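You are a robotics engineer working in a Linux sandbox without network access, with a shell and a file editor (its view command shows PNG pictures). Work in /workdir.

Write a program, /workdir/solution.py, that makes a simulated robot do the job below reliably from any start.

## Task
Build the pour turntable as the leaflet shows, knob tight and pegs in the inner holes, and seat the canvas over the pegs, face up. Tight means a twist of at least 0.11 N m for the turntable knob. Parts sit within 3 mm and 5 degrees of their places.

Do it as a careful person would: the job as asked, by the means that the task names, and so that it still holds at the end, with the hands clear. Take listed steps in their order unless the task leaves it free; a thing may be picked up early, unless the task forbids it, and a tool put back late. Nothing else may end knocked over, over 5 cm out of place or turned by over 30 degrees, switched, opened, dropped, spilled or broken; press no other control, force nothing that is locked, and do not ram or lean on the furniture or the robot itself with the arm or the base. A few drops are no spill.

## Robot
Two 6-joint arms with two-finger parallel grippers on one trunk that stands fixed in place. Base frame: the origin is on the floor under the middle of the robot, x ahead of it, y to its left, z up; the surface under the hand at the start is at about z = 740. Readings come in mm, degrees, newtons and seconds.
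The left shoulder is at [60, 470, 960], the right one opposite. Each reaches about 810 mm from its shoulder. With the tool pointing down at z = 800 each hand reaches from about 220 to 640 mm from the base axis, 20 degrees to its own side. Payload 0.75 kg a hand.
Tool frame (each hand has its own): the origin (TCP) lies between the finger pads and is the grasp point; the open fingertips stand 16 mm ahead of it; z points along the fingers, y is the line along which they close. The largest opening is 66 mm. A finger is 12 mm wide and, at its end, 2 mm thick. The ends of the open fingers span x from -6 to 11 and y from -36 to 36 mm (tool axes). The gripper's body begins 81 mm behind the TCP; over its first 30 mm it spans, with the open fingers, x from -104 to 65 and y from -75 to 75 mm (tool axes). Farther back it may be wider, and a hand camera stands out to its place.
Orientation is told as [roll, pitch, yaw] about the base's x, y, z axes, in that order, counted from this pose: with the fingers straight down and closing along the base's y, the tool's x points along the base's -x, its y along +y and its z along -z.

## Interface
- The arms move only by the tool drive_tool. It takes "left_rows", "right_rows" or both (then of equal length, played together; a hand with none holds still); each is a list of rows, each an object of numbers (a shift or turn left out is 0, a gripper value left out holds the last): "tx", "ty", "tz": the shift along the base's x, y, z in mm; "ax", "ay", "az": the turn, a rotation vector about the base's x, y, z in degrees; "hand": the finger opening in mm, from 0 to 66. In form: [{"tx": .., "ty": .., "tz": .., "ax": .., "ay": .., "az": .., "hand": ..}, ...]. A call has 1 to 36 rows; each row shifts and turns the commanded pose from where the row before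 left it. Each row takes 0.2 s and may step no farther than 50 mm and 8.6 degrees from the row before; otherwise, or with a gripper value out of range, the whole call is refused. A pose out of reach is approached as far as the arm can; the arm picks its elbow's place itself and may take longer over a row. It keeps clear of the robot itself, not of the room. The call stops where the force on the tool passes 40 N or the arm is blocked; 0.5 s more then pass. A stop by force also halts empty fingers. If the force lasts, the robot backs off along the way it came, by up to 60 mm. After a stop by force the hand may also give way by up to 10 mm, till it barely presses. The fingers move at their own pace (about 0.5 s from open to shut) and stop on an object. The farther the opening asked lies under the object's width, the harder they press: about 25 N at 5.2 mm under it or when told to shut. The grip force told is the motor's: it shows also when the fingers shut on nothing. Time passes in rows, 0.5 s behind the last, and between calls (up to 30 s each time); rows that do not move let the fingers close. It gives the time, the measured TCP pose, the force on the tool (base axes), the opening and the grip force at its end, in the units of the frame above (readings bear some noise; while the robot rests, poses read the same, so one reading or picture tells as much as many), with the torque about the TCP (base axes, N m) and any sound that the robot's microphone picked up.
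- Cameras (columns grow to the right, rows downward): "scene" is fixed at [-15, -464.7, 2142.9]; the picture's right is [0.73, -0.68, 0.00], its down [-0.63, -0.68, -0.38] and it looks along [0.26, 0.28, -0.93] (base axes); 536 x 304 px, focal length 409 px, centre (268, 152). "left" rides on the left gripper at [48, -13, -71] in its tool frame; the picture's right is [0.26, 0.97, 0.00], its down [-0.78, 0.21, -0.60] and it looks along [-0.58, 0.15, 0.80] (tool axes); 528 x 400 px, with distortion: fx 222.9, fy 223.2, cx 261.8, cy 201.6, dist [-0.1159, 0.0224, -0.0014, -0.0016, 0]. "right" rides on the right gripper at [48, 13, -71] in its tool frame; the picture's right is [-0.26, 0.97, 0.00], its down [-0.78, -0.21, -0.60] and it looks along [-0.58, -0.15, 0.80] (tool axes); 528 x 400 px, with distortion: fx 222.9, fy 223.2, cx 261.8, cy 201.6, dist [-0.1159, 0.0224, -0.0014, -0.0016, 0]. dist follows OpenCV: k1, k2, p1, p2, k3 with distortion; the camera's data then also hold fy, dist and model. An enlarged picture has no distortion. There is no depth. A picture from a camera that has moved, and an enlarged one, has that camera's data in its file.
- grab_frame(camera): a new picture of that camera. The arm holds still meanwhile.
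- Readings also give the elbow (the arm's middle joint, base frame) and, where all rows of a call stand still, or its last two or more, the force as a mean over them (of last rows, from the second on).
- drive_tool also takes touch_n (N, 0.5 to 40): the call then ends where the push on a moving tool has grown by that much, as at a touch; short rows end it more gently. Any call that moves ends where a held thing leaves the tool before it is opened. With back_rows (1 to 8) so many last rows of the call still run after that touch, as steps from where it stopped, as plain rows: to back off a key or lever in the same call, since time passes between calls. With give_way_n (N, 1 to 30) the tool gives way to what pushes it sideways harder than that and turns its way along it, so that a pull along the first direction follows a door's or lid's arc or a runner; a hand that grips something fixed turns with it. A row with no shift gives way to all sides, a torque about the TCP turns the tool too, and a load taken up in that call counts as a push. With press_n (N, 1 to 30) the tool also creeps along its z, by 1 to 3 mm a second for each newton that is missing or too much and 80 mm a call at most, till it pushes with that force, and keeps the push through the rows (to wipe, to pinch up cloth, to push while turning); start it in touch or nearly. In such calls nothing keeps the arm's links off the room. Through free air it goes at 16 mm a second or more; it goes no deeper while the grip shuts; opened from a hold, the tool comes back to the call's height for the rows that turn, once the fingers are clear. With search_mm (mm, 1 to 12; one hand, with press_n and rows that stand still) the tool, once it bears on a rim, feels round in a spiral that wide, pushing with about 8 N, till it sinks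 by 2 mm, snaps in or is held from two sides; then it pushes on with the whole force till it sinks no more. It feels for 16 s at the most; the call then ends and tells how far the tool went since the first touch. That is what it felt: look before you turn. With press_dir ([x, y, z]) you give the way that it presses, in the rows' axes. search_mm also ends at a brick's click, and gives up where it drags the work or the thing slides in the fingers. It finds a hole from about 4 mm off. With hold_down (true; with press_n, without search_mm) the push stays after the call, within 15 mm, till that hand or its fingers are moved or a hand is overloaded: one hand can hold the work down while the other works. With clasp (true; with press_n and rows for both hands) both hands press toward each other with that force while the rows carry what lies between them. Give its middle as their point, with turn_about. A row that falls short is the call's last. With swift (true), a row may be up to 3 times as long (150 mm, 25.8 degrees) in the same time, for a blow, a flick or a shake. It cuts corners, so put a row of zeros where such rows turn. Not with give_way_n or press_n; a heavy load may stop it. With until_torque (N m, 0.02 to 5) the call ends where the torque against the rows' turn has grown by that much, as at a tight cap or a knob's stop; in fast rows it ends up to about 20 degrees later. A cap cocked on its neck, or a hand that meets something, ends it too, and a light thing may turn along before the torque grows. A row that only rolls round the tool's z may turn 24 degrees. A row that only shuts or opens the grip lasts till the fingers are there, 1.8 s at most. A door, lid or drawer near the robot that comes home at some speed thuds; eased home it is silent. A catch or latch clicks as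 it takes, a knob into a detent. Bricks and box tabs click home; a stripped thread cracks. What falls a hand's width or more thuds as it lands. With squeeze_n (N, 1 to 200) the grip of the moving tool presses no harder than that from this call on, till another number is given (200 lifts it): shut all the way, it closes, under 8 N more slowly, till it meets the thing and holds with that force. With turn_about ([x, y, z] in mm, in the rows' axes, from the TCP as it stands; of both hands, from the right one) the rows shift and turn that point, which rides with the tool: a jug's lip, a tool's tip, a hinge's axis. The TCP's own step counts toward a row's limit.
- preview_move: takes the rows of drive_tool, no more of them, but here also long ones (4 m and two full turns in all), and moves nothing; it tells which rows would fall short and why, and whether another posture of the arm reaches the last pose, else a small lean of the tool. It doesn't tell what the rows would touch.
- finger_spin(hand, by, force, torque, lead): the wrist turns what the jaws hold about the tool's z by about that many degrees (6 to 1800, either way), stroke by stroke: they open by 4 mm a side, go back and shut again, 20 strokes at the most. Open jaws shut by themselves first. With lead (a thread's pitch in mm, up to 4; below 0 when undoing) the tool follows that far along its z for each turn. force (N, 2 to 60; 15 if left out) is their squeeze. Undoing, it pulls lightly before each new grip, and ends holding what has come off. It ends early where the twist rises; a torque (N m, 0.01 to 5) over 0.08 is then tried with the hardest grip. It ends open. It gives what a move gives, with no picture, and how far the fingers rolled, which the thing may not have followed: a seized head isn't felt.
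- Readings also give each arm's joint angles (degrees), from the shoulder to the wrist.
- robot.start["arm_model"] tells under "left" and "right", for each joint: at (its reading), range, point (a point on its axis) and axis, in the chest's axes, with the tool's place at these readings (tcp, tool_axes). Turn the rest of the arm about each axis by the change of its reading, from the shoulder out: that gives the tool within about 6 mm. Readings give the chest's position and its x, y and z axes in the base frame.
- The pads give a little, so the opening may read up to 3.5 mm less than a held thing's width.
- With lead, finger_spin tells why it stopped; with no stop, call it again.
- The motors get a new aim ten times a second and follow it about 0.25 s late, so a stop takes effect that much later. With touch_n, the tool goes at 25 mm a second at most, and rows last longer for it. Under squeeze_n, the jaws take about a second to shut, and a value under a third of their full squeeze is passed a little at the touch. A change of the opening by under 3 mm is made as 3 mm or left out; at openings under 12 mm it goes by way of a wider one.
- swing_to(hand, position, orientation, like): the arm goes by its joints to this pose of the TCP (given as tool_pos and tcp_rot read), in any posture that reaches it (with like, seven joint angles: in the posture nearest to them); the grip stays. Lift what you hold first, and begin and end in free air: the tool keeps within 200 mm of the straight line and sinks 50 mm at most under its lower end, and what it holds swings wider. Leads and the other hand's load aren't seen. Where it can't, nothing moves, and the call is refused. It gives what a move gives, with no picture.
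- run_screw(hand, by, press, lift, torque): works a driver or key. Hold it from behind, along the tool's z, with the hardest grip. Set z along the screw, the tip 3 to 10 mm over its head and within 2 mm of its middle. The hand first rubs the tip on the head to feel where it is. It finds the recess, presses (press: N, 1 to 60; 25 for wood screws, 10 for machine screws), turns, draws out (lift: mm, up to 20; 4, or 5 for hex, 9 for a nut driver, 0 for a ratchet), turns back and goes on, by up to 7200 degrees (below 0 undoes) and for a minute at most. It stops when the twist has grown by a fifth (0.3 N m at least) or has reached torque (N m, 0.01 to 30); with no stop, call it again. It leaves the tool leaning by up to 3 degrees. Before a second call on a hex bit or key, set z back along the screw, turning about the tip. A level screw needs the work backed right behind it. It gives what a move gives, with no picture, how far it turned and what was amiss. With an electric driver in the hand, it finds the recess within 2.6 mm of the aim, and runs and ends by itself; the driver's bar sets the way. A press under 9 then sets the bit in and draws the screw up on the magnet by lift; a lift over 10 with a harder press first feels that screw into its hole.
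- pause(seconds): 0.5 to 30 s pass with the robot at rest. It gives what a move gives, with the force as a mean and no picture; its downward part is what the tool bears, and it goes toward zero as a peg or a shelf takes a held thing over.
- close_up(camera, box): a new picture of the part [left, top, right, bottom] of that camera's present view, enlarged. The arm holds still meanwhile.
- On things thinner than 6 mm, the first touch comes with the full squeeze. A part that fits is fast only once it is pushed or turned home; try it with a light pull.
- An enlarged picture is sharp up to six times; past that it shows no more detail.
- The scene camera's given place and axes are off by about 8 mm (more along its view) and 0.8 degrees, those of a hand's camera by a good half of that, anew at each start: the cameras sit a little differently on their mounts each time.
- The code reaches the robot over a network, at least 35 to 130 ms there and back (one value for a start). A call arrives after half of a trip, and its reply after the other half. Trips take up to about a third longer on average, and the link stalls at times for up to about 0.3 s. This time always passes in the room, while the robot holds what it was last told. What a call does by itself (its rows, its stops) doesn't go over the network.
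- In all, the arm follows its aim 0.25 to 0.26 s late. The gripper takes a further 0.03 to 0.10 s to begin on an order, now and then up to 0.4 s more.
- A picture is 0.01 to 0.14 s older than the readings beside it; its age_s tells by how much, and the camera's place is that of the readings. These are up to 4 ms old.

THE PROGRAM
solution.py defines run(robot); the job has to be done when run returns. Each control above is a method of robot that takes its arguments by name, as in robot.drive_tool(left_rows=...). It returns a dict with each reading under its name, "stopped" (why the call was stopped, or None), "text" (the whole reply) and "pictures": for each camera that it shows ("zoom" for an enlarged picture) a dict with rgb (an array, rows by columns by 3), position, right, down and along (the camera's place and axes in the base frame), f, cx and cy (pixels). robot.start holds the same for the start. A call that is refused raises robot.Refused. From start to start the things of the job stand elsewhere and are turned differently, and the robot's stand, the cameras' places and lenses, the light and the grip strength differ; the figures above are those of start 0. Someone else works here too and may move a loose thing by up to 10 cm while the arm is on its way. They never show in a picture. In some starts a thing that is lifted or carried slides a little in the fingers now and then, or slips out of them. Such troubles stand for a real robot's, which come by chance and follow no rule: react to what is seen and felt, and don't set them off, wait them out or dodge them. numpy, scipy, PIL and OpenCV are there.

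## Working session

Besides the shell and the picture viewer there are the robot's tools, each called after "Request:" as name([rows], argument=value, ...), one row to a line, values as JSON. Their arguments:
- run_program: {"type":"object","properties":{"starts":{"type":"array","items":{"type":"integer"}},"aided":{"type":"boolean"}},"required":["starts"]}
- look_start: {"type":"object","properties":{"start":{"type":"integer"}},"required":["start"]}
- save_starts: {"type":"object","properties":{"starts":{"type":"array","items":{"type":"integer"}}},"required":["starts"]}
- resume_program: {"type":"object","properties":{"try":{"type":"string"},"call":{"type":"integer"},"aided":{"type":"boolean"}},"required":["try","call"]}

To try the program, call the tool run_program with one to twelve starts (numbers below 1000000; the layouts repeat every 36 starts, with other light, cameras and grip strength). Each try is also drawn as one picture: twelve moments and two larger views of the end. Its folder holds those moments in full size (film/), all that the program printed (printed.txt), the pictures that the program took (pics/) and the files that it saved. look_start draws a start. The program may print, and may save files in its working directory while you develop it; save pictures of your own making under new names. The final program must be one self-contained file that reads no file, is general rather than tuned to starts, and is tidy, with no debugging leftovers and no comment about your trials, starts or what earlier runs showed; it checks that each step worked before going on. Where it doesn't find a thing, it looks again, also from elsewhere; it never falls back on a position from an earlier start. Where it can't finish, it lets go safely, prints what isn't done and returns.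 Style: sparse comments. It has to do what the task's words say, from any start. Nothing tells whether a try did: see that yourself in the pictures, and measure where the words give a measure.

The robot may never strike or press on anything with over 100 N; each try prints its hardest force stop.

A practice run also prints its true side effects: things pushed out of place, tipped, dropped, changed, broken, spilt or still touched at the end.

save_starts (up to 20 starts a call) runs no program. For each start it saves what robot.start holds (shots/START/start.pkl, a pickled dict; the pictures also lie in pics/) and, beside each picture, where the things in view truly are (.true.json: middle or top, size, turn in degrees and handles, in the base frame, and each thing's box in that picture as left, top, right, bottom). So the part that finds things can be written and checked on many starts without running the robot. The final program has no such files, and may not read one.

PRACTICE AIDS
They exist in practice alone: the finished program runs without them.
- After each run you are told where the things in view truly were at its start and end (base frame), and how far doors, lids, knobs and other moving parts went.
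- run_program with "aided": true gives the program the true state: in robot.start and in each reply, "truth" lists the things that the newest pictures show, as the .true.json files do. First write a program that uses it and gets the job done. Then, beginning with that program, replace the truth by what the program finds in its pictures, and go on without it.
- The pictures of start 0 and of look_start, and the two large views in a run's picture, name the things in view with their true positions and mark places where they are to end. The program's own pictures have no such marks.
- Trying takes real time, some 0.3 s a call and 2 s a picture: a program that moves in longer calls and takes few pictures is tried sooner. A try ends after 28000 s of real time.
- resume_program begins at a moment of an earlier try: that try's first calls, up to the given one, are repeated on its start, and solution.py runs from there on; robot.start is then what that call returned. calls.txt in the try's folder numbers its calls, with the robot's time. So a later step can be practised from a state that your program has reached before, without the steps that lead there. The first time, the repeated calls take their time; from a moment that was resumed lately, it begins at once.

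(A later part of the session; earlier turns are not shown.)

Request:
run_program(starts=[212])

```text
start 212: the program ran to its end; ended at 1344 s after 971 calls; force stops 0; side effects: none; picture: runs/071_start212/film.png
truly, at the start (base frame, mm): turntable base middle [507.0, -12.0, 790.0], turned 162.0 degrees; thrust bearing middle [415.0, -278.0, 746.0], turned 118.0 degrees; turntable hub middle [530.0, -243.0, 756.0], turned 5.0 degrees; blue turntable arm middle [296.0, -170.0, 746.0], turned -71.0 degrees; silver turntable arm middle [459.0, -539.0, 746.0], turned -140.0 degrees; brass collar middle [502.0, -385.0, 746.0], turned 32.0 degrees; canvas peg middle [334.0, 410.0, 762.0], turned 172.0 degrees; canvas peg middle [250.0, 345.0, 762.0], turned -145.0 degrees; canvas peg middle [231.0, 164.0, 751.0], turned -90.0 degrees; canvas peg middle [347.0, 55.0, 762.0], turned -14.0 degrees; class canvas middle [465.0, 210.0, 793.0], turned -90.0 degrees; turntable knob middle [392.0, -199.0, 747.0], turned -71.0 degrees
truly, at the end (base frame, mm): turntable base middle [428.0, -85.0, 790.0], turned 173.0 degrees; turntable hub middle [428.0, -85.0, 797.0], turned 118.0 degrees; blue turntable arm middle [427.0, -85.0, 813.0], turned -62.0 degrees; silver turntable arm middle [427.0, -85.0, 813.0], turned 30.0 degrees; canvas peg middle [347.0, -131.0, 830.0], turned 146.0 degrees; canvas peg middle [471.0, -166.0, 831.0], turned 32.0 degrees; canvas peg middle [384.0, -4.0, 832.0], turned -157.0 degrees; canvas peg middle [508.0, -38.0, 830.0], turned 14.0 degrees; class canvas middle [427.0, -85.0, 852.0], turned -106.0 degrees; turntable knob middle [428.0, -85.0, 839.0], turned 66.0 degrees
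The turntable is built and the canvas is seated.
```

```bash
cd /workdir && cat src/g_worker.py
```

```text
# ---------------------------------------------------------------- looking and moving about

Sight = collections.namedtuple('Sight', 'pose share q seen info')
LOOSE = ('hub', 'blue arm', 'silver arm', 'collar', 'knob', 'bearing', 'peg')
# The room that a hand keeps on its way, before and after it is calibrated.
WIDE_BERTH, BERTH = 55.0, 20.0


def facing(yaw, lean=0.0, cant=0.0):
    """A tool's axes: yaw about the upright, cant about the level line ahead, lean about the line of closing."""
    return turn((0, 0, yaw)) @ turn((cant, 0, 0)) @ turn((0, lean, 0)) @ DOWN


def lookout(waist, out):
    """A posture with the hand high over the table."""
    return np.array([waist, 10 + out, 80 - out, 0, 105, 0]) * DEG


def is_lying(T):
    return tilt_of(T) > 60 * DEG


def top_toward(T):
    return np.arctan2(T[1, 2], T[0, 2])


def laid(thing, xy, yaw):
    """The pose of a thing on its side, its middle at xy and its top toward yaw."""
    _, radius, height = thing.shape.high
    return shift(*xy, TABLE + radius) @ spin(z=yaw) @ spin(y=np.pi / 2) @ spin(z=np.pi / 2) @ shift(z=-height / 2)


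class Worker:
    def __init__(self, robot):
        self.robot = robot
        self.arms = self.left, self.right = Arm(robot, 'left'), Arm(robot, 'right')
        self.scene = SceneCamera(robot.start['pictures']['scene'])
        self.part = {kind: Thing(kind) for kind in SHAPES if kind != 'peg'}
        self.pegs = [Thing('peg') for _ in range(4)]
        self.world = World([self.left, self.right, self.scene], list(self.part.values()) + self.pegs)
        self.part['platform'].rest(shift(z=TABLE))
        self.margin = dict.fromkeys(self.arms, WIDE_BERTH)
        self.table_top, self.duds, self.bearings = None, [], {}

    def room(self, arm, T, bodies, far, width=None, load=None):
        """The least distance from the hand and its load to the table and the bodies."""
        points, room = arm.cloud(width, load)
        P = apply(T, points)
        return min(clearances(bodies, P, room, far).min(), (P[:, 2] - room).min() - TABLE)

    def route(self, arm, q, width):
        """The postures by which the arm gets to q through free air, over whatever is in the way."""
        start, margin, bodies = arm.want, self.margin[arm], self.world.bodies()
        room = lambda q: self.room(arm, arm.tool(q), bodies, margin, width, arm.load)
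        ends = [(arm.tool(end)[:3, 3], room(end) - 4) for end in (start, q)]

        def raised(q, z):
            T = arm.tool(q)
            return q if T[2, 3] > z - 10 else arm.joints(arm.within_reach(shift(z=z - T[2, 3]) @ T))

        def lack(stops, limit=np.inf):
            if not all(stop is start or stop is q or abs(stop[4]) > 8 * DEG and arm.can_take(stop) for stop in stops):
                return np.inf
            worst = 0.0
            for a, b in zip(stops, stops[1:]):
                for t in np.linspace(0, 1, int(np.abs(b - a) @ (500, 500, 300, 200, 200, 130) / 30) + 2)[1:]:
                    posture = a + (b - a) * t
                    p = arm.tool(posture)[:3, 3]
                    worst = max(worst, min(margin, *(c + 0.15 * norm(p - e) for e, c in ends)) - room(posture))
                    if worst > limit:
                        return worst
            return worst

        def way_out(end):
            T = arm.tool(end)
            aside = [T @ shift(z=-d) for d in (45, 90)]
            aside += [shift(*45 * turn((0, 0, a))[:, 0]) @ T for a in np.arange(8) * np.pi / 4]
            return min([end, *map(arm.joints, aside)], key=lambda out: lack([end, out, raised(out, 910)]))

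        best = (np.inf, None)
        for direct in (True, False):
            if best[0] > 4:
                first, last = (start, q) if direct else (way_out(start), way_out(q))
                for z in (0, 830, 870, 910, 960, 1030, 1100):
                    if best[0] > 0:
                        stops = [start, first, raised(first, z), raised(last, z), last, q]
                        best = min(best, (lack(stops, best[0]), stops), key=lambda way: way[0])
        if best[0] > margin - 6:
            raise Trouble(f'the {arm.name} hand has no clear way')
        return [b for a, b in zip(best[1], best[1][1:]) if b is not a]

    def go(self, arm, T=None, q=None, width=None):
        other = self.arms[arm is self.left]
        if q is None:
            q = arm.joints(T)
        if q is not arm.park and not other.stays:
            self.go_park(other)
        wide = max(arm.width, width or 0)
        if not arm.glide(self.route(arm, q, wide), hand=width):
            self.check_grip(arm)
            raise Trouble(f'the {arm.name} hand was stopped: {arm.stopped}')
        if arm.adrift and self.room(arm, arm.tool(q), self.world.bodies(), 13, wide, arm.load) > 12:
            with contextlib.suppress(self.robot.Refused):
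                arm.swing(q)

    def go_park(self, arm):
        if norm(arm.want - arm.park) > 0.01:
            self.go(arm, q=arm.park)

    def check_grip(self, arm):
        if arm.held and (arm.width < arm.grip - 4 or 'left the tool' in str(arm.stopped)):
            thing, arm.held = arm.held, None
            thing.rest(self.resting(thing, thing.pose))
            raise Trouble(f'the {thing.kind} slipped out of the fingers')

    def hider(self, arm, q, thing):
        """A test of which points, in the camera's frame, lie behind the fingers or other things."""
        C, tool = arm.camera(q), arm.tool(q)
        others = [(tool, finger_shape(round(arm.width)), 1.5)]
        for other in self.world.things:
            if other.known and other is not thing:
                T = tool @ other.local if other.holder is arm else other.pose
                way, to = unit(thing.pose[:3, 3] - C[:3, 3]), T[:3, 3] - C[:3, 3]
                if norm(np.cross(way, to)) < other.shape.radius + thing.shape.radius + 30:
                    others.append((T, other.shape, 0.7))
        others = [(inv(T) @ C, shape, grow) for T, shape, grow in others]
        return lambda P: np.any([shape.hides(M[:3, 3], apply(M, P), grow) for M, shape, grow in others], axis=0)

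    def see(self, arm, thing, sigma, guesses=None, focus=None, enough=0.64):
        """Take a picture and fit the thing in it, near its supposed pose or one of the guesses."""
        guesses = guesses or [(thing.pose, sigma)]
        T, held = guesses[0][0], thing.holder is arm

        def cov_at(T, sigma):
            cov = turned_cov(T[:3, :3], sigma)
            if held:
                return turned_cov(thing.local[:3, :3], sigma)
            if thing.mark and thing.mark.views:
                cov += turned_cov(T[:3, :3], np.sqrt(np.diag(thing.mark.cov)[3:].max()) * np.array([0, 0, 0, 1, 1, 0]))
            return cov + self.world.doubt(arm, arm.q, T)

        points = np.vstack([apply(T, thing.shape.P if focus is None else focus) for T, _ in guesses])
        picture, q = arm.snap(points, 2.5 * np.sqrt(np.diag(cov_at(*guesses[0]))[3:].max()) + 3)
        if picture is None:
            return None
        if thing.kind == 'canvas':
            picture.soften(2)
        C, hidden, best, usual = arm.camera() if held else arm.camera(q), self.hider(arm, q, thing), None, None
        for T, sigma in guesses:
            fit = locate(picture, thing.shape, inv(C) @ T, cov_at(T, sigma), hidden)
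            if fit:
                usual = usual or fit.count
                fit.share -= held * max(0.7 - fit.count / usual, 0)  # a small part of it would also fit the fingers' edges
                on_edge = is_lying(T) and thing.kind != 'peg' and not held and not (thing.checked and is_lying(thing.pose))
                fit.share += -0.1 if on_edge else 0.09 * (thing.kind == 'knob')  # the knob's fluted rim never fits closely
                fit.share -= max(60 - fit.count, 0) / 100 * (thing.mark is not None and not thing.checked and len(guesses) > 1)
                if 'arm' in thing.kind and thing.mark and not (thing.checked and not on_edge):
                    fit.share -= 0.5 * (abs(unit(inv(fit.pose)[:3, 3])[2]) < 0.2)  # edge-on, it would fit any straight line
                if best is None or fit.share > best.share + 0.02:
                    best = fit
            if best and best.share > 0.8:
                break
        if best is None or best.share < enough:
            return None
        if not held and is_lying(C @ best.pose) and thing.kind in ('peg', 'knob'):  # its two ends look much alike
            ends = (best.pose, best.pose @ shift(z=thing.shape.high[2] + 0.4) @ spin(x=np.pi))
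            fits = [locate(picture, thing.shape, T, np.diag(spread(1.5, 1.5, 1.5, 1.5) ** 2), hidden) for T in ends]
            if all(fits) and fits[1].share > fits[0].share:
                best = fits[1]
        ray = np.r_[0, 0, 0, inv(best.pose)[:3, 3]] * (0.002 + 0.2 / thing.shape.radius)
        noise = np.diag(spread(0.2, 0.2, 0.3, 0.3) ** 2) + np.outer(ray, ray)
        info = np.linalg.solve(np.eye(6) + best.info @ noise, best.info)
        return Sight(C @ best.pose, best.share, q, best.pose, info)

    def learn(self, arm, thing, sight, anew=False):
        """Add a view of a thing on the table to all others."""
        doubt = np.diag(self.world.doubt(arm, sight.q, thing.pose) + thing.mark.cov)[3:].max()
        off = gap(thing.pose, sight.pose)
        if self.is_perched(thing, sight.pose):
            thing.rest(sight.pose, spread(20, 60, 60, 20))
        elif anew or norm(off[:3]) > 5 * DEG or norm(off[3:]) > 3 + 3 * np.sqrt(doubt) or thing.kind == 'peg':
            thing.rest(self.resting(thing, sight.pose))
        self.world.add_view(thing.mark, arm, sight.q, sight.seen, sight.info)
        self.world.adjust()
        thing.checked = True

    @staticmethod
    def resting(thing, T):
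        """The pose made level and set down on what bears it."""
        if is_lying(T):
            return laid(thing, apply(T, (0, 0, thing.shape.high[2] / 2))[:2], top_toward(T))
        heights = {'peg': (0, 5), 'canvas': (CANVAS_REST,)}.get(thing.kind, (0,))
        return shift(*T[:2, 3], TABLE + min(heights, key=lambda z: abs(T[2, 3] - TABLE - z))) @ spin(z=yaw_of(T))

    def is_perched(self, thing, T):
        """Whether a thing at pose T lies or leans on something other than the table."""
        return thing.kind in LOOSE and apply(T - self.resting(thing, T), (0, 0, thing.shape.high[2] / 2))[2] > 7

    def see_fingers(self, arm, enough):
        """Fit the fingers' edges, which tells where the camera sits on the hand."""
        shape = finger_edges(arm.width)
        picture, _ = arm.snap(apply(arm.pose, shape.P), 12)
        T = arm.pose
        J = World.slopes(arm, arm.q, T)[:, -6:]
        fit = locate(picture, shape, inv(arm.camera()) @ T, J @ np.diag(arm.sigma[-6:] ** 2) @ J.T,
                     lambda P: np.zeros(len(P), bool))
        if fit and fit.share > enough:
            noise = np.diag(spread(1, 1, 0.2, 0.4) ** 2)
            self.world.finger_views.append((arm, fit.pose, np.linalg.solve(np.eye(6) + fit.info @ noise, fit.info)))
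            self.world.adjust()

    def shows(self, arm, q, thing, focus=None):
        """The share of a thing's edges that the camera would see from a posture."""
        into = inv(arm.camera(q)) @ thing.pose
        P = apply(into, thing.shape.seen_from(inv(into)[:3, 3])[0][::4] if focus is None else focus)
        return np.mean(~self.hider(arm, q, thing)(P) & (np.abs(P[:, :2]) < P[:, 2:] * (1.1, 0.85)).all(1))

    def viewpoints(self, arm, thing, distance, focus=None, slant=32):
        """Postures, with their costs, from which the camera sees the thing well."""
        bodies, found = self.world.bodies(), []
        for yaw, lean, off in itertools.product(range(0, 360, 30), (-30, -15, 0, 18), (28, 44, 60)):
            R, sight = facing(yaw * DEG, lean * DEG), np.array([-np.sin(off * DEG), 0.1 * arm.side, np.cos(off * DEG)])
            T = pose(R, thing.middle - R @ (distance * unit(sight) + arm.mount[:3, 3]))
            q = arm.joints(T)
            cost = arm.strain(q) + ((np.arccos(-(R @ unit(sight))[2]) / DEG - slant) / 16) ** 2
            if cost < 6 and self.room(arm, T, bodies, self.margin[arm] + 1, load=arm.load) >= self.margin[arm]:
                found.append((cost + 8 * (1 - self.shows(arm, q, thing, focus)), q))
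        return found

    def go_view(self, arm, thing, distance, near=None, unlike=(), **aim):
        """Go to a viewpoint near a posture and away from those that are given. False if there is none."""
        near = arm.want if near is None else near
        if not arm.held and arm.width < OPEN - 3:
            arm.fingers(OPEN)
        for distance in (distance, distance * 1.3, distance * 1.7):
            views = [(cost + 0.8 * norm(q - near) + sum(6 * np.exp(-2 * norm(q - old)) for old in unlike), q)
                     for cost, q in self.viewpoints(arm, thing, distance, **aim)]
            if views:
                self.go(arm, q=min(views, key=lambda view: view[0])[1])
                return True
        return False

    def calibrate(self, arm, visits):
        """Look at things from several sides, and at the fingers, until the arm's errors are known."""
        good, tried = 0, []
        for thing, distance in visits * 2:
            if good >= len(visits):
                break
            views = self.viewpoints(arm, thing, distance)
            if not views:
                continue
            apart = lambda q: min([norm((q - old) * (1, 1, 1, 2, 2, 1)) for old in tried] + [2.0])
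            q = min(views, key=lambda view: view[0] - 2.5 * apart(view[1]))[1]
            self.go(arm, q=q, width=OPEN)
            tried.append(q)
            sight = self.see(arm, thing, spread(0.3, 3 if thing.kind == 'canvas' else 0.1, 2, 0.5))
            if sight:
                self.learn(arm, thing, sight)
                good += 1
            if sum(view[0] is arm for view in self.world.finger_views) < 2:
                arm.fingers((56, 44)[len(tried) % 2])
                self.see_fingers(arm, 0.95 - 0.05 * len(tried))
            if not sight:
                thing.forget()
                self.search([thing])
        if good < 3 or not any(view[0] is arm for view in self.world.finger_views):
            raise Trouble(f'the {arm.name} hand camera could not be calibrated')
        self.margin[arm] = BERTH

    def scene_pictures(self):
        data = self.robot.start['pictures']['scene']
        full = np.array(data['rgb'].shape[1::-1], float)
        C = apply(inv(self.scene.camera()), [(x, y, TABLE) for x in range(170, 801, 20) for y in range(-700, 581, 20)])
        uv = C[:, :2] / C[:, 2:] * data['f'] + (data['cx'], data['cy'])
        uv = uv[((uv > 0) & (uv < full)).all(1)]
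        size = full * min(data['f'] / C[:, 2].mean() / 0.62, 1)
        low, high = uv.min(0), uv.max(0)
        for corner in itertools.product(*map(np.linspace, low, high - size, np.ceil((high - low) / size / 0.97).astype(int))):
            corner = np.clip(corner, 0, full - size)
            if ((uv > corner) & (uv < corner + size)).all(1).any():
                yield Picture(self.robot.close_up(camera='scene', box=np.r_[corner, corner + size].tolist())['pictures']['zoom'])

    def read_map(self, eye, q, pictures):
        """Place the loose things, and any that are missing, where the pictures show them."""
        camera = eye.camera(q)
        table = TableMap(pictures, camera)
        if eye is self.scene:
            self.table_top = table.seen

        def enter(thing, T):
            if eye is self.scene:
                self.bearings[thing] = unit(apply(inv(camera) @ T, (0, 0, LOOKS.get(thing.kind, (0,))[-1])))
            still_there = thing.mark is not None and norm(thing.middle[:2] - T[:2, 3]) < 9
            if not thing.known or eye is self.scene and not (still_there and thing.checked):
                thing.rest(T)
                thing.mark.eye = table.eye
                ray = unit(inv(T @ shift(z=LOOKS.get(thing.kind, (0,))[-1] / 2))[:3, :3] @ (T[:3, 3] - camera[:3, 3]))
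                info = np.zeros((6, 6))
                info[3:, 3:] = (np.eye(3) - np.outer(ray, ray)) / (2.0 if thing.kind in LOOSE + ('base',) else 5.0) ** 2
                self.world.add_view(thing.mark, eye, q, inv(camera) @ T, info)

        leaflet = self.part['leaflet']
        if leaflet.known:
            table.blank(leaflet.shape, leaflet.pose, 8, False)
        if self.part['hub'].holder is self.part['base']:
            table.masks['blue'] += table.masks['orange']
        for kind in LOOKS:
            if kind == 'hub':
                if not leaflet.known and (T := table.leaflet()) is not None:
                    enter(leaflet, T)
                    table.blank(leaflet.shape, leaflet.pose, 8, False)
                for thing in self.world.things:
                    if thing.holder is not None and thing.known:
                        table.blank(thing.shape, thing.pose, 6)
            if kind == 'collar':
                table.blank_clutter()
            if kind != 'peg':
                thing = self.part[kind]
                if thing.holder is None and (T := table.take(kind)) is not None:
                    enter(thing, T)
        pegs = [peg for peg in self.pegs if peg.holder is None]
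        spots = [T for T in (table.take('peg') for _ in range(len(pegs) + len(self.duds))) if T is not None]
        spots = [T for T in spots if all(norm(T[:2, 3] - dud) > 12 for dud in self.duds)][:len(pegs)]
        distance = lambda peg, T: norm(peg.middle[:2] - T[:2, 3]) if peg.known else 25 if eye is not self.scene else 500
        while spots:
            peg, k = min(itertools.product(pegs, range(len(spots))), key=lambda pair: distance(pair[0], spots[pair[1]]))
            enter(peg, spots.pop(k))
            pegs.remove(peg)
        self.world.adjust()
        self.place_battens()
        for thing in self.world.things:
            if thing.kind in LOOSE and thing.handled and not thing.known and self.part['base'].known:
                self.find_fallen(thing, TableMap(pictures, camera))

    def find_fallen(self, thing, table):
        """Look on the turntable for a thing that has been in the hands; each lead is followed once."""
        base = self.part['base']
        others = [(LOOKS.get(other.kind, LOOKS[thing.kind])[0], other.shape, other.pose) for other in self.world.standing()]
        spindle = ('white', Shape(base.shape.solids[2:]), base.pose)
        T = table.find_on_top(thing.kind, others + [spindle], base.middle)
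        if T is not None and all(norm(T[:2, 3] - lead) > 10 for lead in thing.leads):
            thing.leads.append(T[:2, 3])
            thing.rest(T)
            thing.mark.eye = table.eye

    def place_battens(self):
        canvas = self.part['canvas']
        if canvas.mark and not self.part['battens'].checked:
            self.part['battens'].rest(shift(*canvas.pose[:2, 3], TABLE))

    def survey(self):
        """Map the table with the scene camera. An arm that is in its view even when parked is moved for a second look."""
        for arm in self.arms:
            self.go_park(arm)
        pictures, eye = list(self.scene_pictures()), self.scene.camera()[:3, 3]
        for arm in self.arms:
            ray = forward(arm.shoulder, arm.park)[2][2] - eye
            if eye[0] + ray[0] * (TABLE - eye[2]) / ray[2] > 260:
                self.go(arm, q=lookout(15 * arm.side, 20))
                for old, new in zip(pictures, self.scene_pictures()):  # the arm is darker than what it hides
                    old.rgb = np.where((new.rgb.max(2) - 12.0 > old.rgb.max(2))[..., None], new.rgb, old.rgb)
        self.read_map(self.scene, None, pictures)

    def search(self, missing, by_hand=False):
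        """Look for things with the scene camera, then with the hands from several places."""
        if not by_hand:
            self.survey()
        for arm, waist, out in ((self.right, 60, 0), (self.left, -55, 0), (self.right, 5, 0), (self.left, -10, 0),
                                (self.right, 35, 20), (self.left, -35, 20)):
            if all(thing.known for thing in missing):
                return
            if not arm.held:
                self.go(arm, q=lookout(waist, out), width=OPEN)
                picture, q = arm.snap(np.array([(u, v, TABLE) for u in range(150, 800, 50) for v in range(-700, 600, 50)]), 0)
                self.read_map(arm, q, [picture])
        for thing in missing:
            if not thing.known:
                raise Trouble(f'the {thing.kind} is nowhere to be seen')

    def guesses(self, thing, wide):
        """Poses that a thing on the table may have, with their spreads."""
        T, xy, bar = thing.pose, thing.middle[:2], 'arm' in thing.kind
        yaw = 3 if bar or is_lying(T) or thing.kind in ('hub', 'canvas') else 0.1
        if self.is_perched(thing, T):
            return [(T, spread(2, yaw, wide, 2))]
        found = [(T, spread(0.5, yaw, wide, 0.6))]
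        if thing.checked and wide < 5:
            return found
        if thing.kind == 'hub':
            return [(T @ spin(z=a * DEG), spread(0.5, 12, wide, 0.6)) for a in (0, 30, 60)]
        if thing.kind == 'peg':
            found = [(shift(*xy, TABLE + 2.5), spread(1, 0.1, wide, 2.5))]
        elif is_lying(T):
            found.append((shift(*xy, TABLE) @ spin(z=yaw_of(T)), found[0][1]))
        if thing.kind in LOOSE:
            yaws = yaw_of(T) / DEG + np.array([90, 270]) if bar else np.arange(0, 360, 30)
            found += [(laid(thing, xy, a * DEG), spread(1, 3 if bar else 12, wide + 2, 0.6)) for a in yaws]
        return found

    def perches(self, thing):
        """Poses that a thing may have if it has come down on top of something, with their spreads."""
        eye, middle, found = thing.mark.eye, thing.middle, []
        lifted = lambda p, rise: p + (eye - p) * rise / (eye[2] - p[2])
        if 'arm' in thing.kind:
            ends = apply(thing.pose, [(-125, 0, 6), (125, 0, 6)])
            for rises in itertools.product((0, 25, 50, 75, 100, 130), repeat=2):
                a, b = map(lifted, ends, rises)
                x, y, z = unit(b - a)
                T = shift(*(a + b) / 2) @ spin(z=np.arctan2(y, x)) @ spin(y=-np.arcsin(z))
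                found += [(T @ spin(x=roll * DEG) @ shift(z=-6), spread(5, 3, 8, 6)) for roll in (0, 90, -90)]
        else:
            slack = spread(10 if thing.kind == 'hub' else 2, 0, 0, 4)
            found = [(shift(*lifted(middle, rise) - middle) @ T, sigma + slack)
                     for T, sigma in self.guesses(thing, 6) for rise in (22, 36, 50, 64, 80)]
        bodies = self.world.bodies([thing, self.part['platform']])
        gaps = [clearances(bodies, P, np.zeros(len(P)), 20).min() for P in (apply(T, thing.shape.cloud) for T, _ in found)]
        return [guess for guess, gap_ in zip(found, gaps) if abs(gap_) < 9]

    def inspect(self, thing):
        """Make sure where a thing on the table is, and its near neighbours; look for it if it is not there."""
        tried = []
        for attempt in range(6):
            if not thing.known:
                self.search([thing], by_hand=attempt > 3)
            distance = {'base': 210, 'canvas': 260, 'hub': 190}.get(thing.kind, 200 if 'arm' in thing.kind else 160)
            arms = sorted(self.arms, key=lambda arm: norm(thing.middle - arm.shoulder) + 60 * arm.side)
            arm = next((arm for arm in arms if not arm.held and self.go_view(arm, thing, distance, unlike=tried)), None)
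            if arm:
                tried.append(arm.want)
                sight = self.see(arm, thing, None, self.guesses(thing, 6))
                if sight is None and thing.handled and thing.kind in LOOSE and (perches := self.perches(thing)):
                    sight = self.see(arm, thing, None, perches, enough=0.7)
                if sight:
                    self.learn(arm, thing, sight, anew=thing.checked)
                    for other in self.world.standing([thing]):
                        if (other.kind in LOOSE and other.mark and not other.checked
                                and other.shape.solids and norm(apply(other.pose, other.shape.cloud) - thing.middle).min() < 75):
                            if sight := self.see(arm, other, None, self.guesses(other, 4)):
                                self.learn(arm, other, sight)
                    return
            if thing.checked or attempt % 2:
                if thing.kind == 'peg' and not thing.checked and attempt > 1:
                    self.duds.append(thing.middle[:2])
                thing.forget()
        raise Trouble(f'the {thing.kind} could not be made out')
```

```bash
cd /workdir && cat src/b_vision.py src/c_shapes.py
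```

```text
# ---------------------------------------------------------------- pictures and outline fitting

class Picture:
    """An enlarged, undistorted picture."""

    def __init__(self, data):
        self.rgb = np.asarray(data['rgb'])
        self.size = np.array(self.rgb.shape[1::-1])
        self.f = np.array([data['f'], data.get('fy', data['f'])])
        self.centre = np.array([data['cx'], data['cy']]) - 0.5
        self.told = axes_pose(data['right'], data['down'], data['along'], data['position'])
        self.soften()

    def soften(self, passes=0):
        """Make the picture ready for finding edges; each pass wipes out more of any fine texture."""
        rgb = self.rgb
        for _ in range(passes):
            rgb = cv2.bilateralFilter(rgb, 11, 40, 5)
        self.smooth = cv2.GaussianBlur(np.sqrt(rgb.astype(np.float32) + 4), (0, 0), 0.9)
        self.edge_maps = {}

    def project(self, P):
        return P[..., :2] / np.maximum(P[..., 2:], 1.0) * self.f + self.centre

    def holds(self, uv, margin=4):
        return ((uv > margin) & (uv < self.size - 1 - margin)).all(-1)

    def outline(self, T, P, D):
        """Pixels and normals of edge points P that run along D."""
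        C = apply(T, P)
        uv = self.project(C)
        return uv, unit(self.project(C + 0.05 * D @ T[:3, :3].T) - uv)[:, ::-1] * (1, -1)

    def edges(self, uv, normal, reach):
        """Offset along each normal, and strength, of the likeliest edge."""
        t = np.arange(-reach - 2, reach + 2.01, 0.5)
        lines = uv[:, None] + t[:, None] * normal[:, None]
        along = normal[:, None, ::-1] * (1, -1)
        profile = np.mean([cv2.remap(self.smooth, (lines + k * along).astype(np.float32), None, cv2.INTER_CUBIC,
                                     borderMode=cv2.BORDER_REPLICATE) for k in (-2, 0, 2)], 0)
        g = norm(profile[:, 2:] - profile[:, :-2])
        peak = (g[:, 1:-1] >= g[:, :-2]) & (g[:, 1:-1] > g[:, 2:])
        score = peak * np.sqrt(g[:, 1:-1]) * np.exp(-0.5 * (t[2:-2] / (0.8 * reach)) ** 2)
        i, k = score.argmax(1) + 1, np.arange(len(uv))
        a, b, c = g[k, i - 1], g[k, i], g[k, i + 1]
        found = score.max(1) > 0
        return found * (t[i + 1] + 0.25 * (a - c) / np.minimum(a - 2 * b + c, -1e-6)), found * b

    def edge_map(self, cell):
        """Edge strength in twelve directions on a grid of that many pixels."""
        if cell not in self.edge_maps:
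            w, h = self.size // cell
            small = cv2.resize(self.smooth[:h * cell, :w * cell], (w, h), interpolation=cv2.INTER_AREA)
            small = cv2.GaussianBlur(small, (0, 0), 0.7)
            gx, gy = (cv2.Sobel(small, cv2.CV_32F, a, 1 - a) / 8 for a in (1, 0))
            xx, xy, yy = (gx * gx).sum(2), (gx * gy).sum(2), (gy * gy).sum(2)
            maps = []
            for u, v in zip(np.cos(np.arange(12) * np.pi / 12), np.sin(np.arange(12) * np.pi / 12)):
                across = np.maximum(xx * u * u + 2 * xy * u * v + yy * v * v, 0)
                g = np.maximum(np.sqrt(across) - 1.5 * np.sqrt(np.maximum(xx + yy - across, 0)), 0)
                maps.append(g / (g + 0.2))
            self.edge_maps[cell] = np.array(maps, np.float32)
        return self.edge_maps[cell]


class Fit:
    """A shape's pose in the camera's frame, drawn onto the edges of a picture."""

    def __init__(self, picture, shape, T, expected, prior, hidden, reach):
        self.share, self.count, self.info = 0.0, 0, np.zeros((6, 6))
        tolerance = np.hypot(0.9, 0.2 * picture.f[0] / norm(T[:3, 3]))
        for reach in np.geomspace(max(reach, 3 * tolerance), 2 * tolerance, 5):
            P, D = shape.seen_from(inv(T)[:3, 3])
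            uv, normal = picture.outline(T, P, D)
            keep = picture.holds(uv) & ~hidden(apply(T, P))
            if keep.sum() < 20:
                return
            P, uv, normal = P[keep], uv[keep], normal[keep]
            offset, strength = picture.edges(uv, normal, reach)
            target = uv + offset[:, None] * normal
            for k in range(4):
                C = apply(T, P)
                miss = ((picture.project(C) - target) * normal).sum(1)
                g = normal * picture.f / C[:, 2:]
                g = np.c_[g, -(g * C[:, :2]).sum(1) / C[:, 2]] @ T[:3, :3]
                J = np.c_[np.cross(P, g), g]
                scale = max(tolerance / 2, reach / 3 / (1 + k))
                weight = 0.3 * np.clip(strength / 0.2, 0, 1) / (scale ** 2 + miss ** 2)
                self.info = J.T @ (weight[:, None] * J)
                T = T @ step(-np.linalg.solve(self.info + prior, J.T @ (weight * miss) + prior @ gap(expected, T)))
        off = gap(expected, T)
        self.pose, self.count = T, len(P)
        self.share = np.mean(np.clip(strength / 0.12, 0, 1) ** 2 * np.exp(-0.5 * (miss / tolerance) ** 2))
        self.share -= 0.003 * off @ prior @ off


def slide_match(picture, uv, normal, cell, cells):
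    """Best score, and shift in pixels, of an outline that is slid over the edge map."""
    maps = picture.edge_map(cell)
    ij = np.round((uv + 0.5) / cell - 0.5).astype(int)
    ways = np.round(np.arctan2(normal[:, 1], normal[:, 0]) / np.pi * 12).astype(int) % 12
    d = np.arange(-cells, cells + 1)
    rows, cols = np.clip(ij[:, 1:] + d, 0, maps.shape[1] - 1), np.clip(ij[:, :1] + d, 0, maps.shape[2] - 1)
    score = maps[ways[:, None, None], rows[:, :, None], cols[:, None, :]].mean(0)
    score -= 0.03 * (d[:, None] ** 2 + d ** 2) / cells ** 2
    j, i = np.unravel_index(score.argmax(), score.shape)
    return score[j, i], np.array([d[i], d[j]]) * cell


def locate(picture, shape, expected, cov, hidden):
    """The best Fit within the spread cov of the expected pose, or None."""
    P, D = shape.seen_from(inv(expected)[:3, 3])
    uv = picture.project(apply(expected, P))
    keep = picture.holds(uv, -20) & ~hidden(apply(expected, P))
    if keep.sum() < 20:
        return None
    keep = np.flatnonzero(keep)[::1 + keep.sum() // 160]
    P, D, uv = P[keep], D[keep], uv[keep]
    draws = np.random.default_rng(0).normal(size=(150, 6)) @ np.linalg.cholesky(cov).T * 1.2
    draws[0] = 0
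    poses = [expected @ step(x) for x in draws]
    moves = np.array([picture.project(apply(T, P)) - uv for T in poses])
    shifts = moves.mean(1)
    radius = 2.6 * shifts.std(0).max() + 5
    warp = np.sqrt((norm(moves - shifts[:, None]) ** 2).mean())
    cell = int(np.clip(max(radius / 28, warp / 4), 2, 5))
    trials = []
    for T, moved in list(zip(poses, shifts))[:int(np.clip(10 * (warp / cell) ** 2, 6, 150))]:
        at, normal = picture.outline(T, P, D)
        score, slid = slide_match(picture, at - moved, normal, cell, int(min(radius, 240) / cell) + 1)
        depth = apply(T, P)[:, 2].mean()
        trials.append((score, shift(*((slid - moved) / picture.f * depth)) @ T))
    trials.sort(key=lambda trial: -trial[0])
    prior = np.linalg.inv(cov)
    best = max((Fit(picture, shape, T, expected, prior, hidden, 3 * cell) for _, T in trials[:5]),
               key=lambda fit: fit.share)
    return best if best.share > 0 else None


# ---------------------------------------------------------------- shapes

class Solid:
    """A convex body."""

    def __init__(self, corners):
        self.corners = np.array(corners, float)
        planes = np.unique(ConvexHull(self.corners).equations.round(5), axis=0)
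        self.normals, self.offsets = planes[:, :3].T, planes[:, 3]

    def distance(self, P):
        return (P @ self.normals + self.offsets).max(-1)

    def blocks(self, eye, P, grow):
        a, b = eye @ self.normals + self.offsets - grow, P @ self.normals + self.offsets - grow
        t = a / np.where(np.abs(a - b) < 1e-9, 1e-9, a - b)
        enter = np.where(a > 0, np.where(b < 0, t, 2), 0).max(1)
        return enter < np.where((a <= 0) & (b > 0), t, 1).min(1)


def circle(r, z, n, x=0.0, y=0.0):
    a = np.arange(n) * 2 * np.pi / n
    return np.c_[x + r * np.cos(a), y + r * np.sin(a), z + 0 * a], np.c_[-np.sin(a), np.cos(a), 0 * a]


def line(a, b, n):
    a, b = np.array(a, float), np.array(b, float)
    return a + (np.arange(n)[:, None] + 0.5) / n * (b - a), np.tile(unit(b - a), (n, 1))


def drum(r, z0, z1, top=None):
    n = 40 if r > 20 else 20
    return Solid(np.r_[circle(r, z0, n)[0], circle(top or r, z1, n)[0]])


def block(x, y, z):
    return Solid(list(itertools.product(x, y, z)))


class Shape:
    """Solids, and edges: rings (r, z, points, fillet[, x, y]), flanks (r, z0, z1, points), lines (a, b, points)."""

    def __init__(self, solids, rings=(), flanks=(), lines=()):
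        self.solids, self.flanks = solids, flanks
        edges = [circle(*ring[:3], *ring[4:]) for ring in rings] + [line(*ends) for ends in lines]
        edges = edges or [(solid.corners, solid.corners) for solid in solids]
        self.P, self.D = (np.vstack(part) for part in zip(*edges))
        self.fillet = np.zeros(len(self.P))
        fillets = [ring[3] for ring in rings for _ in range(ring[2])]
        self.fillet[:len(fillets)] = fillets
        self.cloud = np.vstack([self.P[::3]] + [solid.corners for solid in solids])
        self.radius, self.low, self.high = norm(self.cloud).max(), self.cloud.min(0), self.cloud.max(0)

    def hides(self, eye, P, grow):
        hidden = np.zeros(len(P), bool)
        for solid in self.solids:
            hidden |= solid.blocks(eye, P, grow)
        return hidden

    def edges_from(self, eye):
        """All edge points and their directions, and which of them show."""
        side = unit(np.cross(self.D, self.P - eye))
        facing = (side * (unit(self.P * (1, 1, 0)) + np.sign(self.fillet)[:, None] * UP)).sum(1)
        edges = [(self.P + (np.abs(self.fillet) * np.sign(facing))[:, None] * side, self.D)]
        shows = [(self.fillet == 0) | (np.abs(facing) > 0.95)]
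        distance, bearing = norm(eye[:2]), np.arctan2(eye[1], eye[0])
        for (r, z0, z1, n), way in itertools.product(self.flanks, (-1, 1)):
            a = bearing + way * np.arccos(min(r / distance, 1))
            edges.append(line((r * np.cos(a), r * np.sin(a), z0), (r * np.cos(a), r * np.sin(a), z1), n))
            shows.append(np.full(n, distance > 1.5 * r))
        P, D = (np.vstack(part) for part in zip(*edges))
        return P, D, np.concatenate(shows) & ~self.hides(eye, P, -0.25)

    def seen_from(self, eye):
        P, D, shows = self.edges_from(eye)
        return P[shows], D[shows]


def outline_of(corners, z, n):
    return [((*corners[i - 1], z), (*corners[i], z), n) for i in range(len(corners))]


SIGNS = ((1, 1), (1, -1), (-1, -1), (-1, 1))
TIP_TOP, INNER_HOLE, STEM, CANVAS_REST = 100.0, 92.8, 10.4, 45.0


def base_shape():
    dome = Solid(np.vstack([circle(r, z, 40)[0] for r, z in ((72, 10), (72, 20.5), (15, 24))]))
    return Shape([drum(79, 1, 18.8), dome, drum(15, 10, 28.9), drum(5, 20, 91), drum(4, 88, 99)],
                 rings=[(77, 16.7, 120, 3), (77, 4.7, 60, -3), (15, 28.9, 30, 0), (3, TIP_TOP, 16, 0), (5, 91, 16, 0)],
                 flanks=[(5, 30, 88, 18), (80, 5, 16, 2)])


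def ring_shape(r, bore):
    return Shape([drum(r, 0, 12)], [(r, 12, 60, 0), (r, 0, 60, 0), (bore, 12, 30, 0)], [(r, 1, 11, 6)])


def hub_shape(boss=27.0, flange=9.0, top=27.0, bore=5.4, near=11.3, far=18.5):
    lugs = [[(s * near, t * near), (s * far, t * near), (s * far, t * far), (s * near, t * far)] for s, t in SIGNS]
    return Shape([drum(55, 1, flange), drum(boss, 0, top)]
                 + [block((s * near, s * far), (t * near, t * far), (20, 33)) for s, t in SIGNS],
                 rings=[(55, flange, 80, 0), (55, 1, 50, 0), (boss, top, 50, 0), (bore, top, 20, 0)],
                 flanks=[(boss, 12, 24, 4)], lines=[edge for lug in lugs for edge in outline_of(lug, 33, 4)])


def bar_shape(notch_up, notch=10.5, bore=6.0, hole=4.5, inner=INNER_HOLE, outer=118.2):
    top = 6 if notch_up else 12
    lines = []
    for s, t in SIGNS:
        lines += [((s * notch, t * 10, z), (s * 130, t * 10, z), n) for z, n in ((12, 30), (0, 12))]
    for s in (-1, 1):
        lines += [((s * 130, -10, 12), (s * 130, 10, 12), 8), ((-notch, s * 10, top), (notch, s * 10, top), 6)]
        lines += [((s * notch, -10, 12), (s * notch, 10, 12), 8)] * notch_up
    solids = [block((s * notch, s * 130), (-10, 10), (0, 12)) for s in (-1, 1)]
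    return Shape(solids + [block((-12, 12), (-10, 10), (top - 6, top))], lines=lines,
                 rings=[(bore, top, 24, 0)] + [(hole, 12, 20, 0, x, 0) for x in (-outer, -inner, inner, outer)])


def peg_shape(r=11.5, low=STEM, high=34.4, pin=40.9, thin=4.0, stem=4.0):
    return Shape([drum(r, low, high - 0.5), drum(thin, 0, pin), drum(thin, pin, 44, 0.5)],
                 rings=[(r - 0.8, high - 0.8, 50, 0.8), (r, low, 50, 0), (thin, pin, 14, 0), (thin, high, 14, 0),
                        (stem, 1, 12, 0)],
                 flanks=[(r, 13, 31, 12), (thin, 35, 40, 3), (stem, 2, 9, 4)])


def canvas_shape(half=101.5, low=0.0, high=17.0):
    square = [(s * half, t * half) for s, t in SIGNS]
    return Shape([block((-half, half), (-half, half), (0, 17))],
                 lines=outline_of(square, high, 50) + outline_of(square, low, 25))


SHAPES = {
    'base': base_shape(),
    'bearing': ring_shape(17, 5.5),
    'hub': hub_shape(),
    'blue arm': bar_shape(True),
    'silver arm': bar_shape(False),
    'collar': ring_shape(13, 5.45),
    'knob': Shape([drum(17, 1.3, 12.5), drum(16, 12.5, 14, 15.7)],
                  [(15.7, 14, 60, 0), (17.05, 12.5, 60, 0.002), (17.05, 1.3, 60, 0)], [(17.05, 2, 11, 6)]),
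    'peg': peg_shape(),
    'canvas': canvas_shape(),
    'battens': Shape([block((-110, 110), (s * 41, s * 59), (0, 45)) for s in (-1, 1)]),
    'rack': Shape([block((-100, 100), (-16, 16), (0, 15))]),
    'leaflet': Shape([Solid([(x, y, z) for y in (-215, 215) for x, z in ((-3, 0), (200, 0), (180, 270), (200, 270))])]),
    # The robot's platform, with the room that the robot keeps from itself.
    'platform': Shape([Solid([(x, y, z) for y in (-650, 650)
                              for x, z in ((-300, 0), (155, 0), (174, 30), (174, 99), (152, 119), (-300, 119))])]),
}

# Height at which a thing is pinched, lowest height for the fingertips, and its width there.
GRIPS = {'bearing': (7, 2.2, 34), 'collar': (7, 2.2, 26), 'knob': (8, 2.5, 34), 'hub': (19, 11.5, 54),
         'blue arm': (7, 2.2, 20), 'silver arm': (7, 2.2, 20), 'peg': (25, 17, 23), 'base': (50, 34, 10)}
# The same for the base once that part is on it.
HANDLES = {'bearing': (58, 44, 10), 'hub': (86, 76, 10), 'blue arm': (89, 82, 10), 'collar': (86, 82, 26), 'knob': (100, 94, 34)}

PAD = 4.5
# Along a finger: z, x from, x to, thickness.
FINGER = ((16, -0.5, 9.5, 2), (0, -6, 13, 7), (-20, -13, 17, 13), (-40, -20, 23, 21), (-76, -29, 29, 23))


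def finger_edges(width):
    lines = []
    for s in (-1, 1):
        y = width / 2 + 0.2
        lines += [((0.6, s * y, 16), (8.4, s * y, 16), 8),
                  ((-1.09, s * (y + 0.19), 14), (-10.75, s * (y + 2.82), -14), 16),
                  ((9.8, s * (y + 2.14), 14), (14.4, s * (y + 12.33), -9), 16)]
    return Shape([], lines=lines)


@functools.lru_cache(None)
def finger_shape(width):
    return Shape([Solid([(x, s * (width / 2 + y), z) for z, x0, x1, thick in FINGER[i:i + 2]
                         for x in (x0, x1) for y in (0, thick)]) for s in (-1, 1) for i in range(4)])


@functools.lru_cache(None)
def hand_points(side, width):
    """Points on a hand's surface in its tool frame, and the extra room that each needs."""
    points = []
    for z, s in itertools.product((16, 11, 5, -2, -10, -20, -30, -42, -54, -66), (-1, 1)):
        x0, x1, thick = (np.interp(-z, [-row[0] for row in FINGER], [row[k] for row in FINGER]) for k in (1, 2, 3))
        points += [(x, s * (width / 2 + y), z, max(-z / 20, 0))
                   for x in np.linspace(x0, x1, 3 if z > -25 else 5) for y in (0, thick)]
    for x, y, z in (((-32, 32), (-75, 75), (-78, -105)), ((-107, -50), (-25, 25), (-95, -142)),
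                    ((40, 65), (-side * 27, side), (-62, -92)), ((-32, 32), (-32, 32), (-140, -235))):
        grid = [np.linspace(a, b, int(abs(b - a) / 18) + 2) for a, b in (x, y, z)]
        points += [(*p, 5) for p in itertools.product(*grid) if p[0] in x or p[1] in y or p[2] == z[0]]
    points = np.array(points)
    return points[:, :3], points[:, 3]
```

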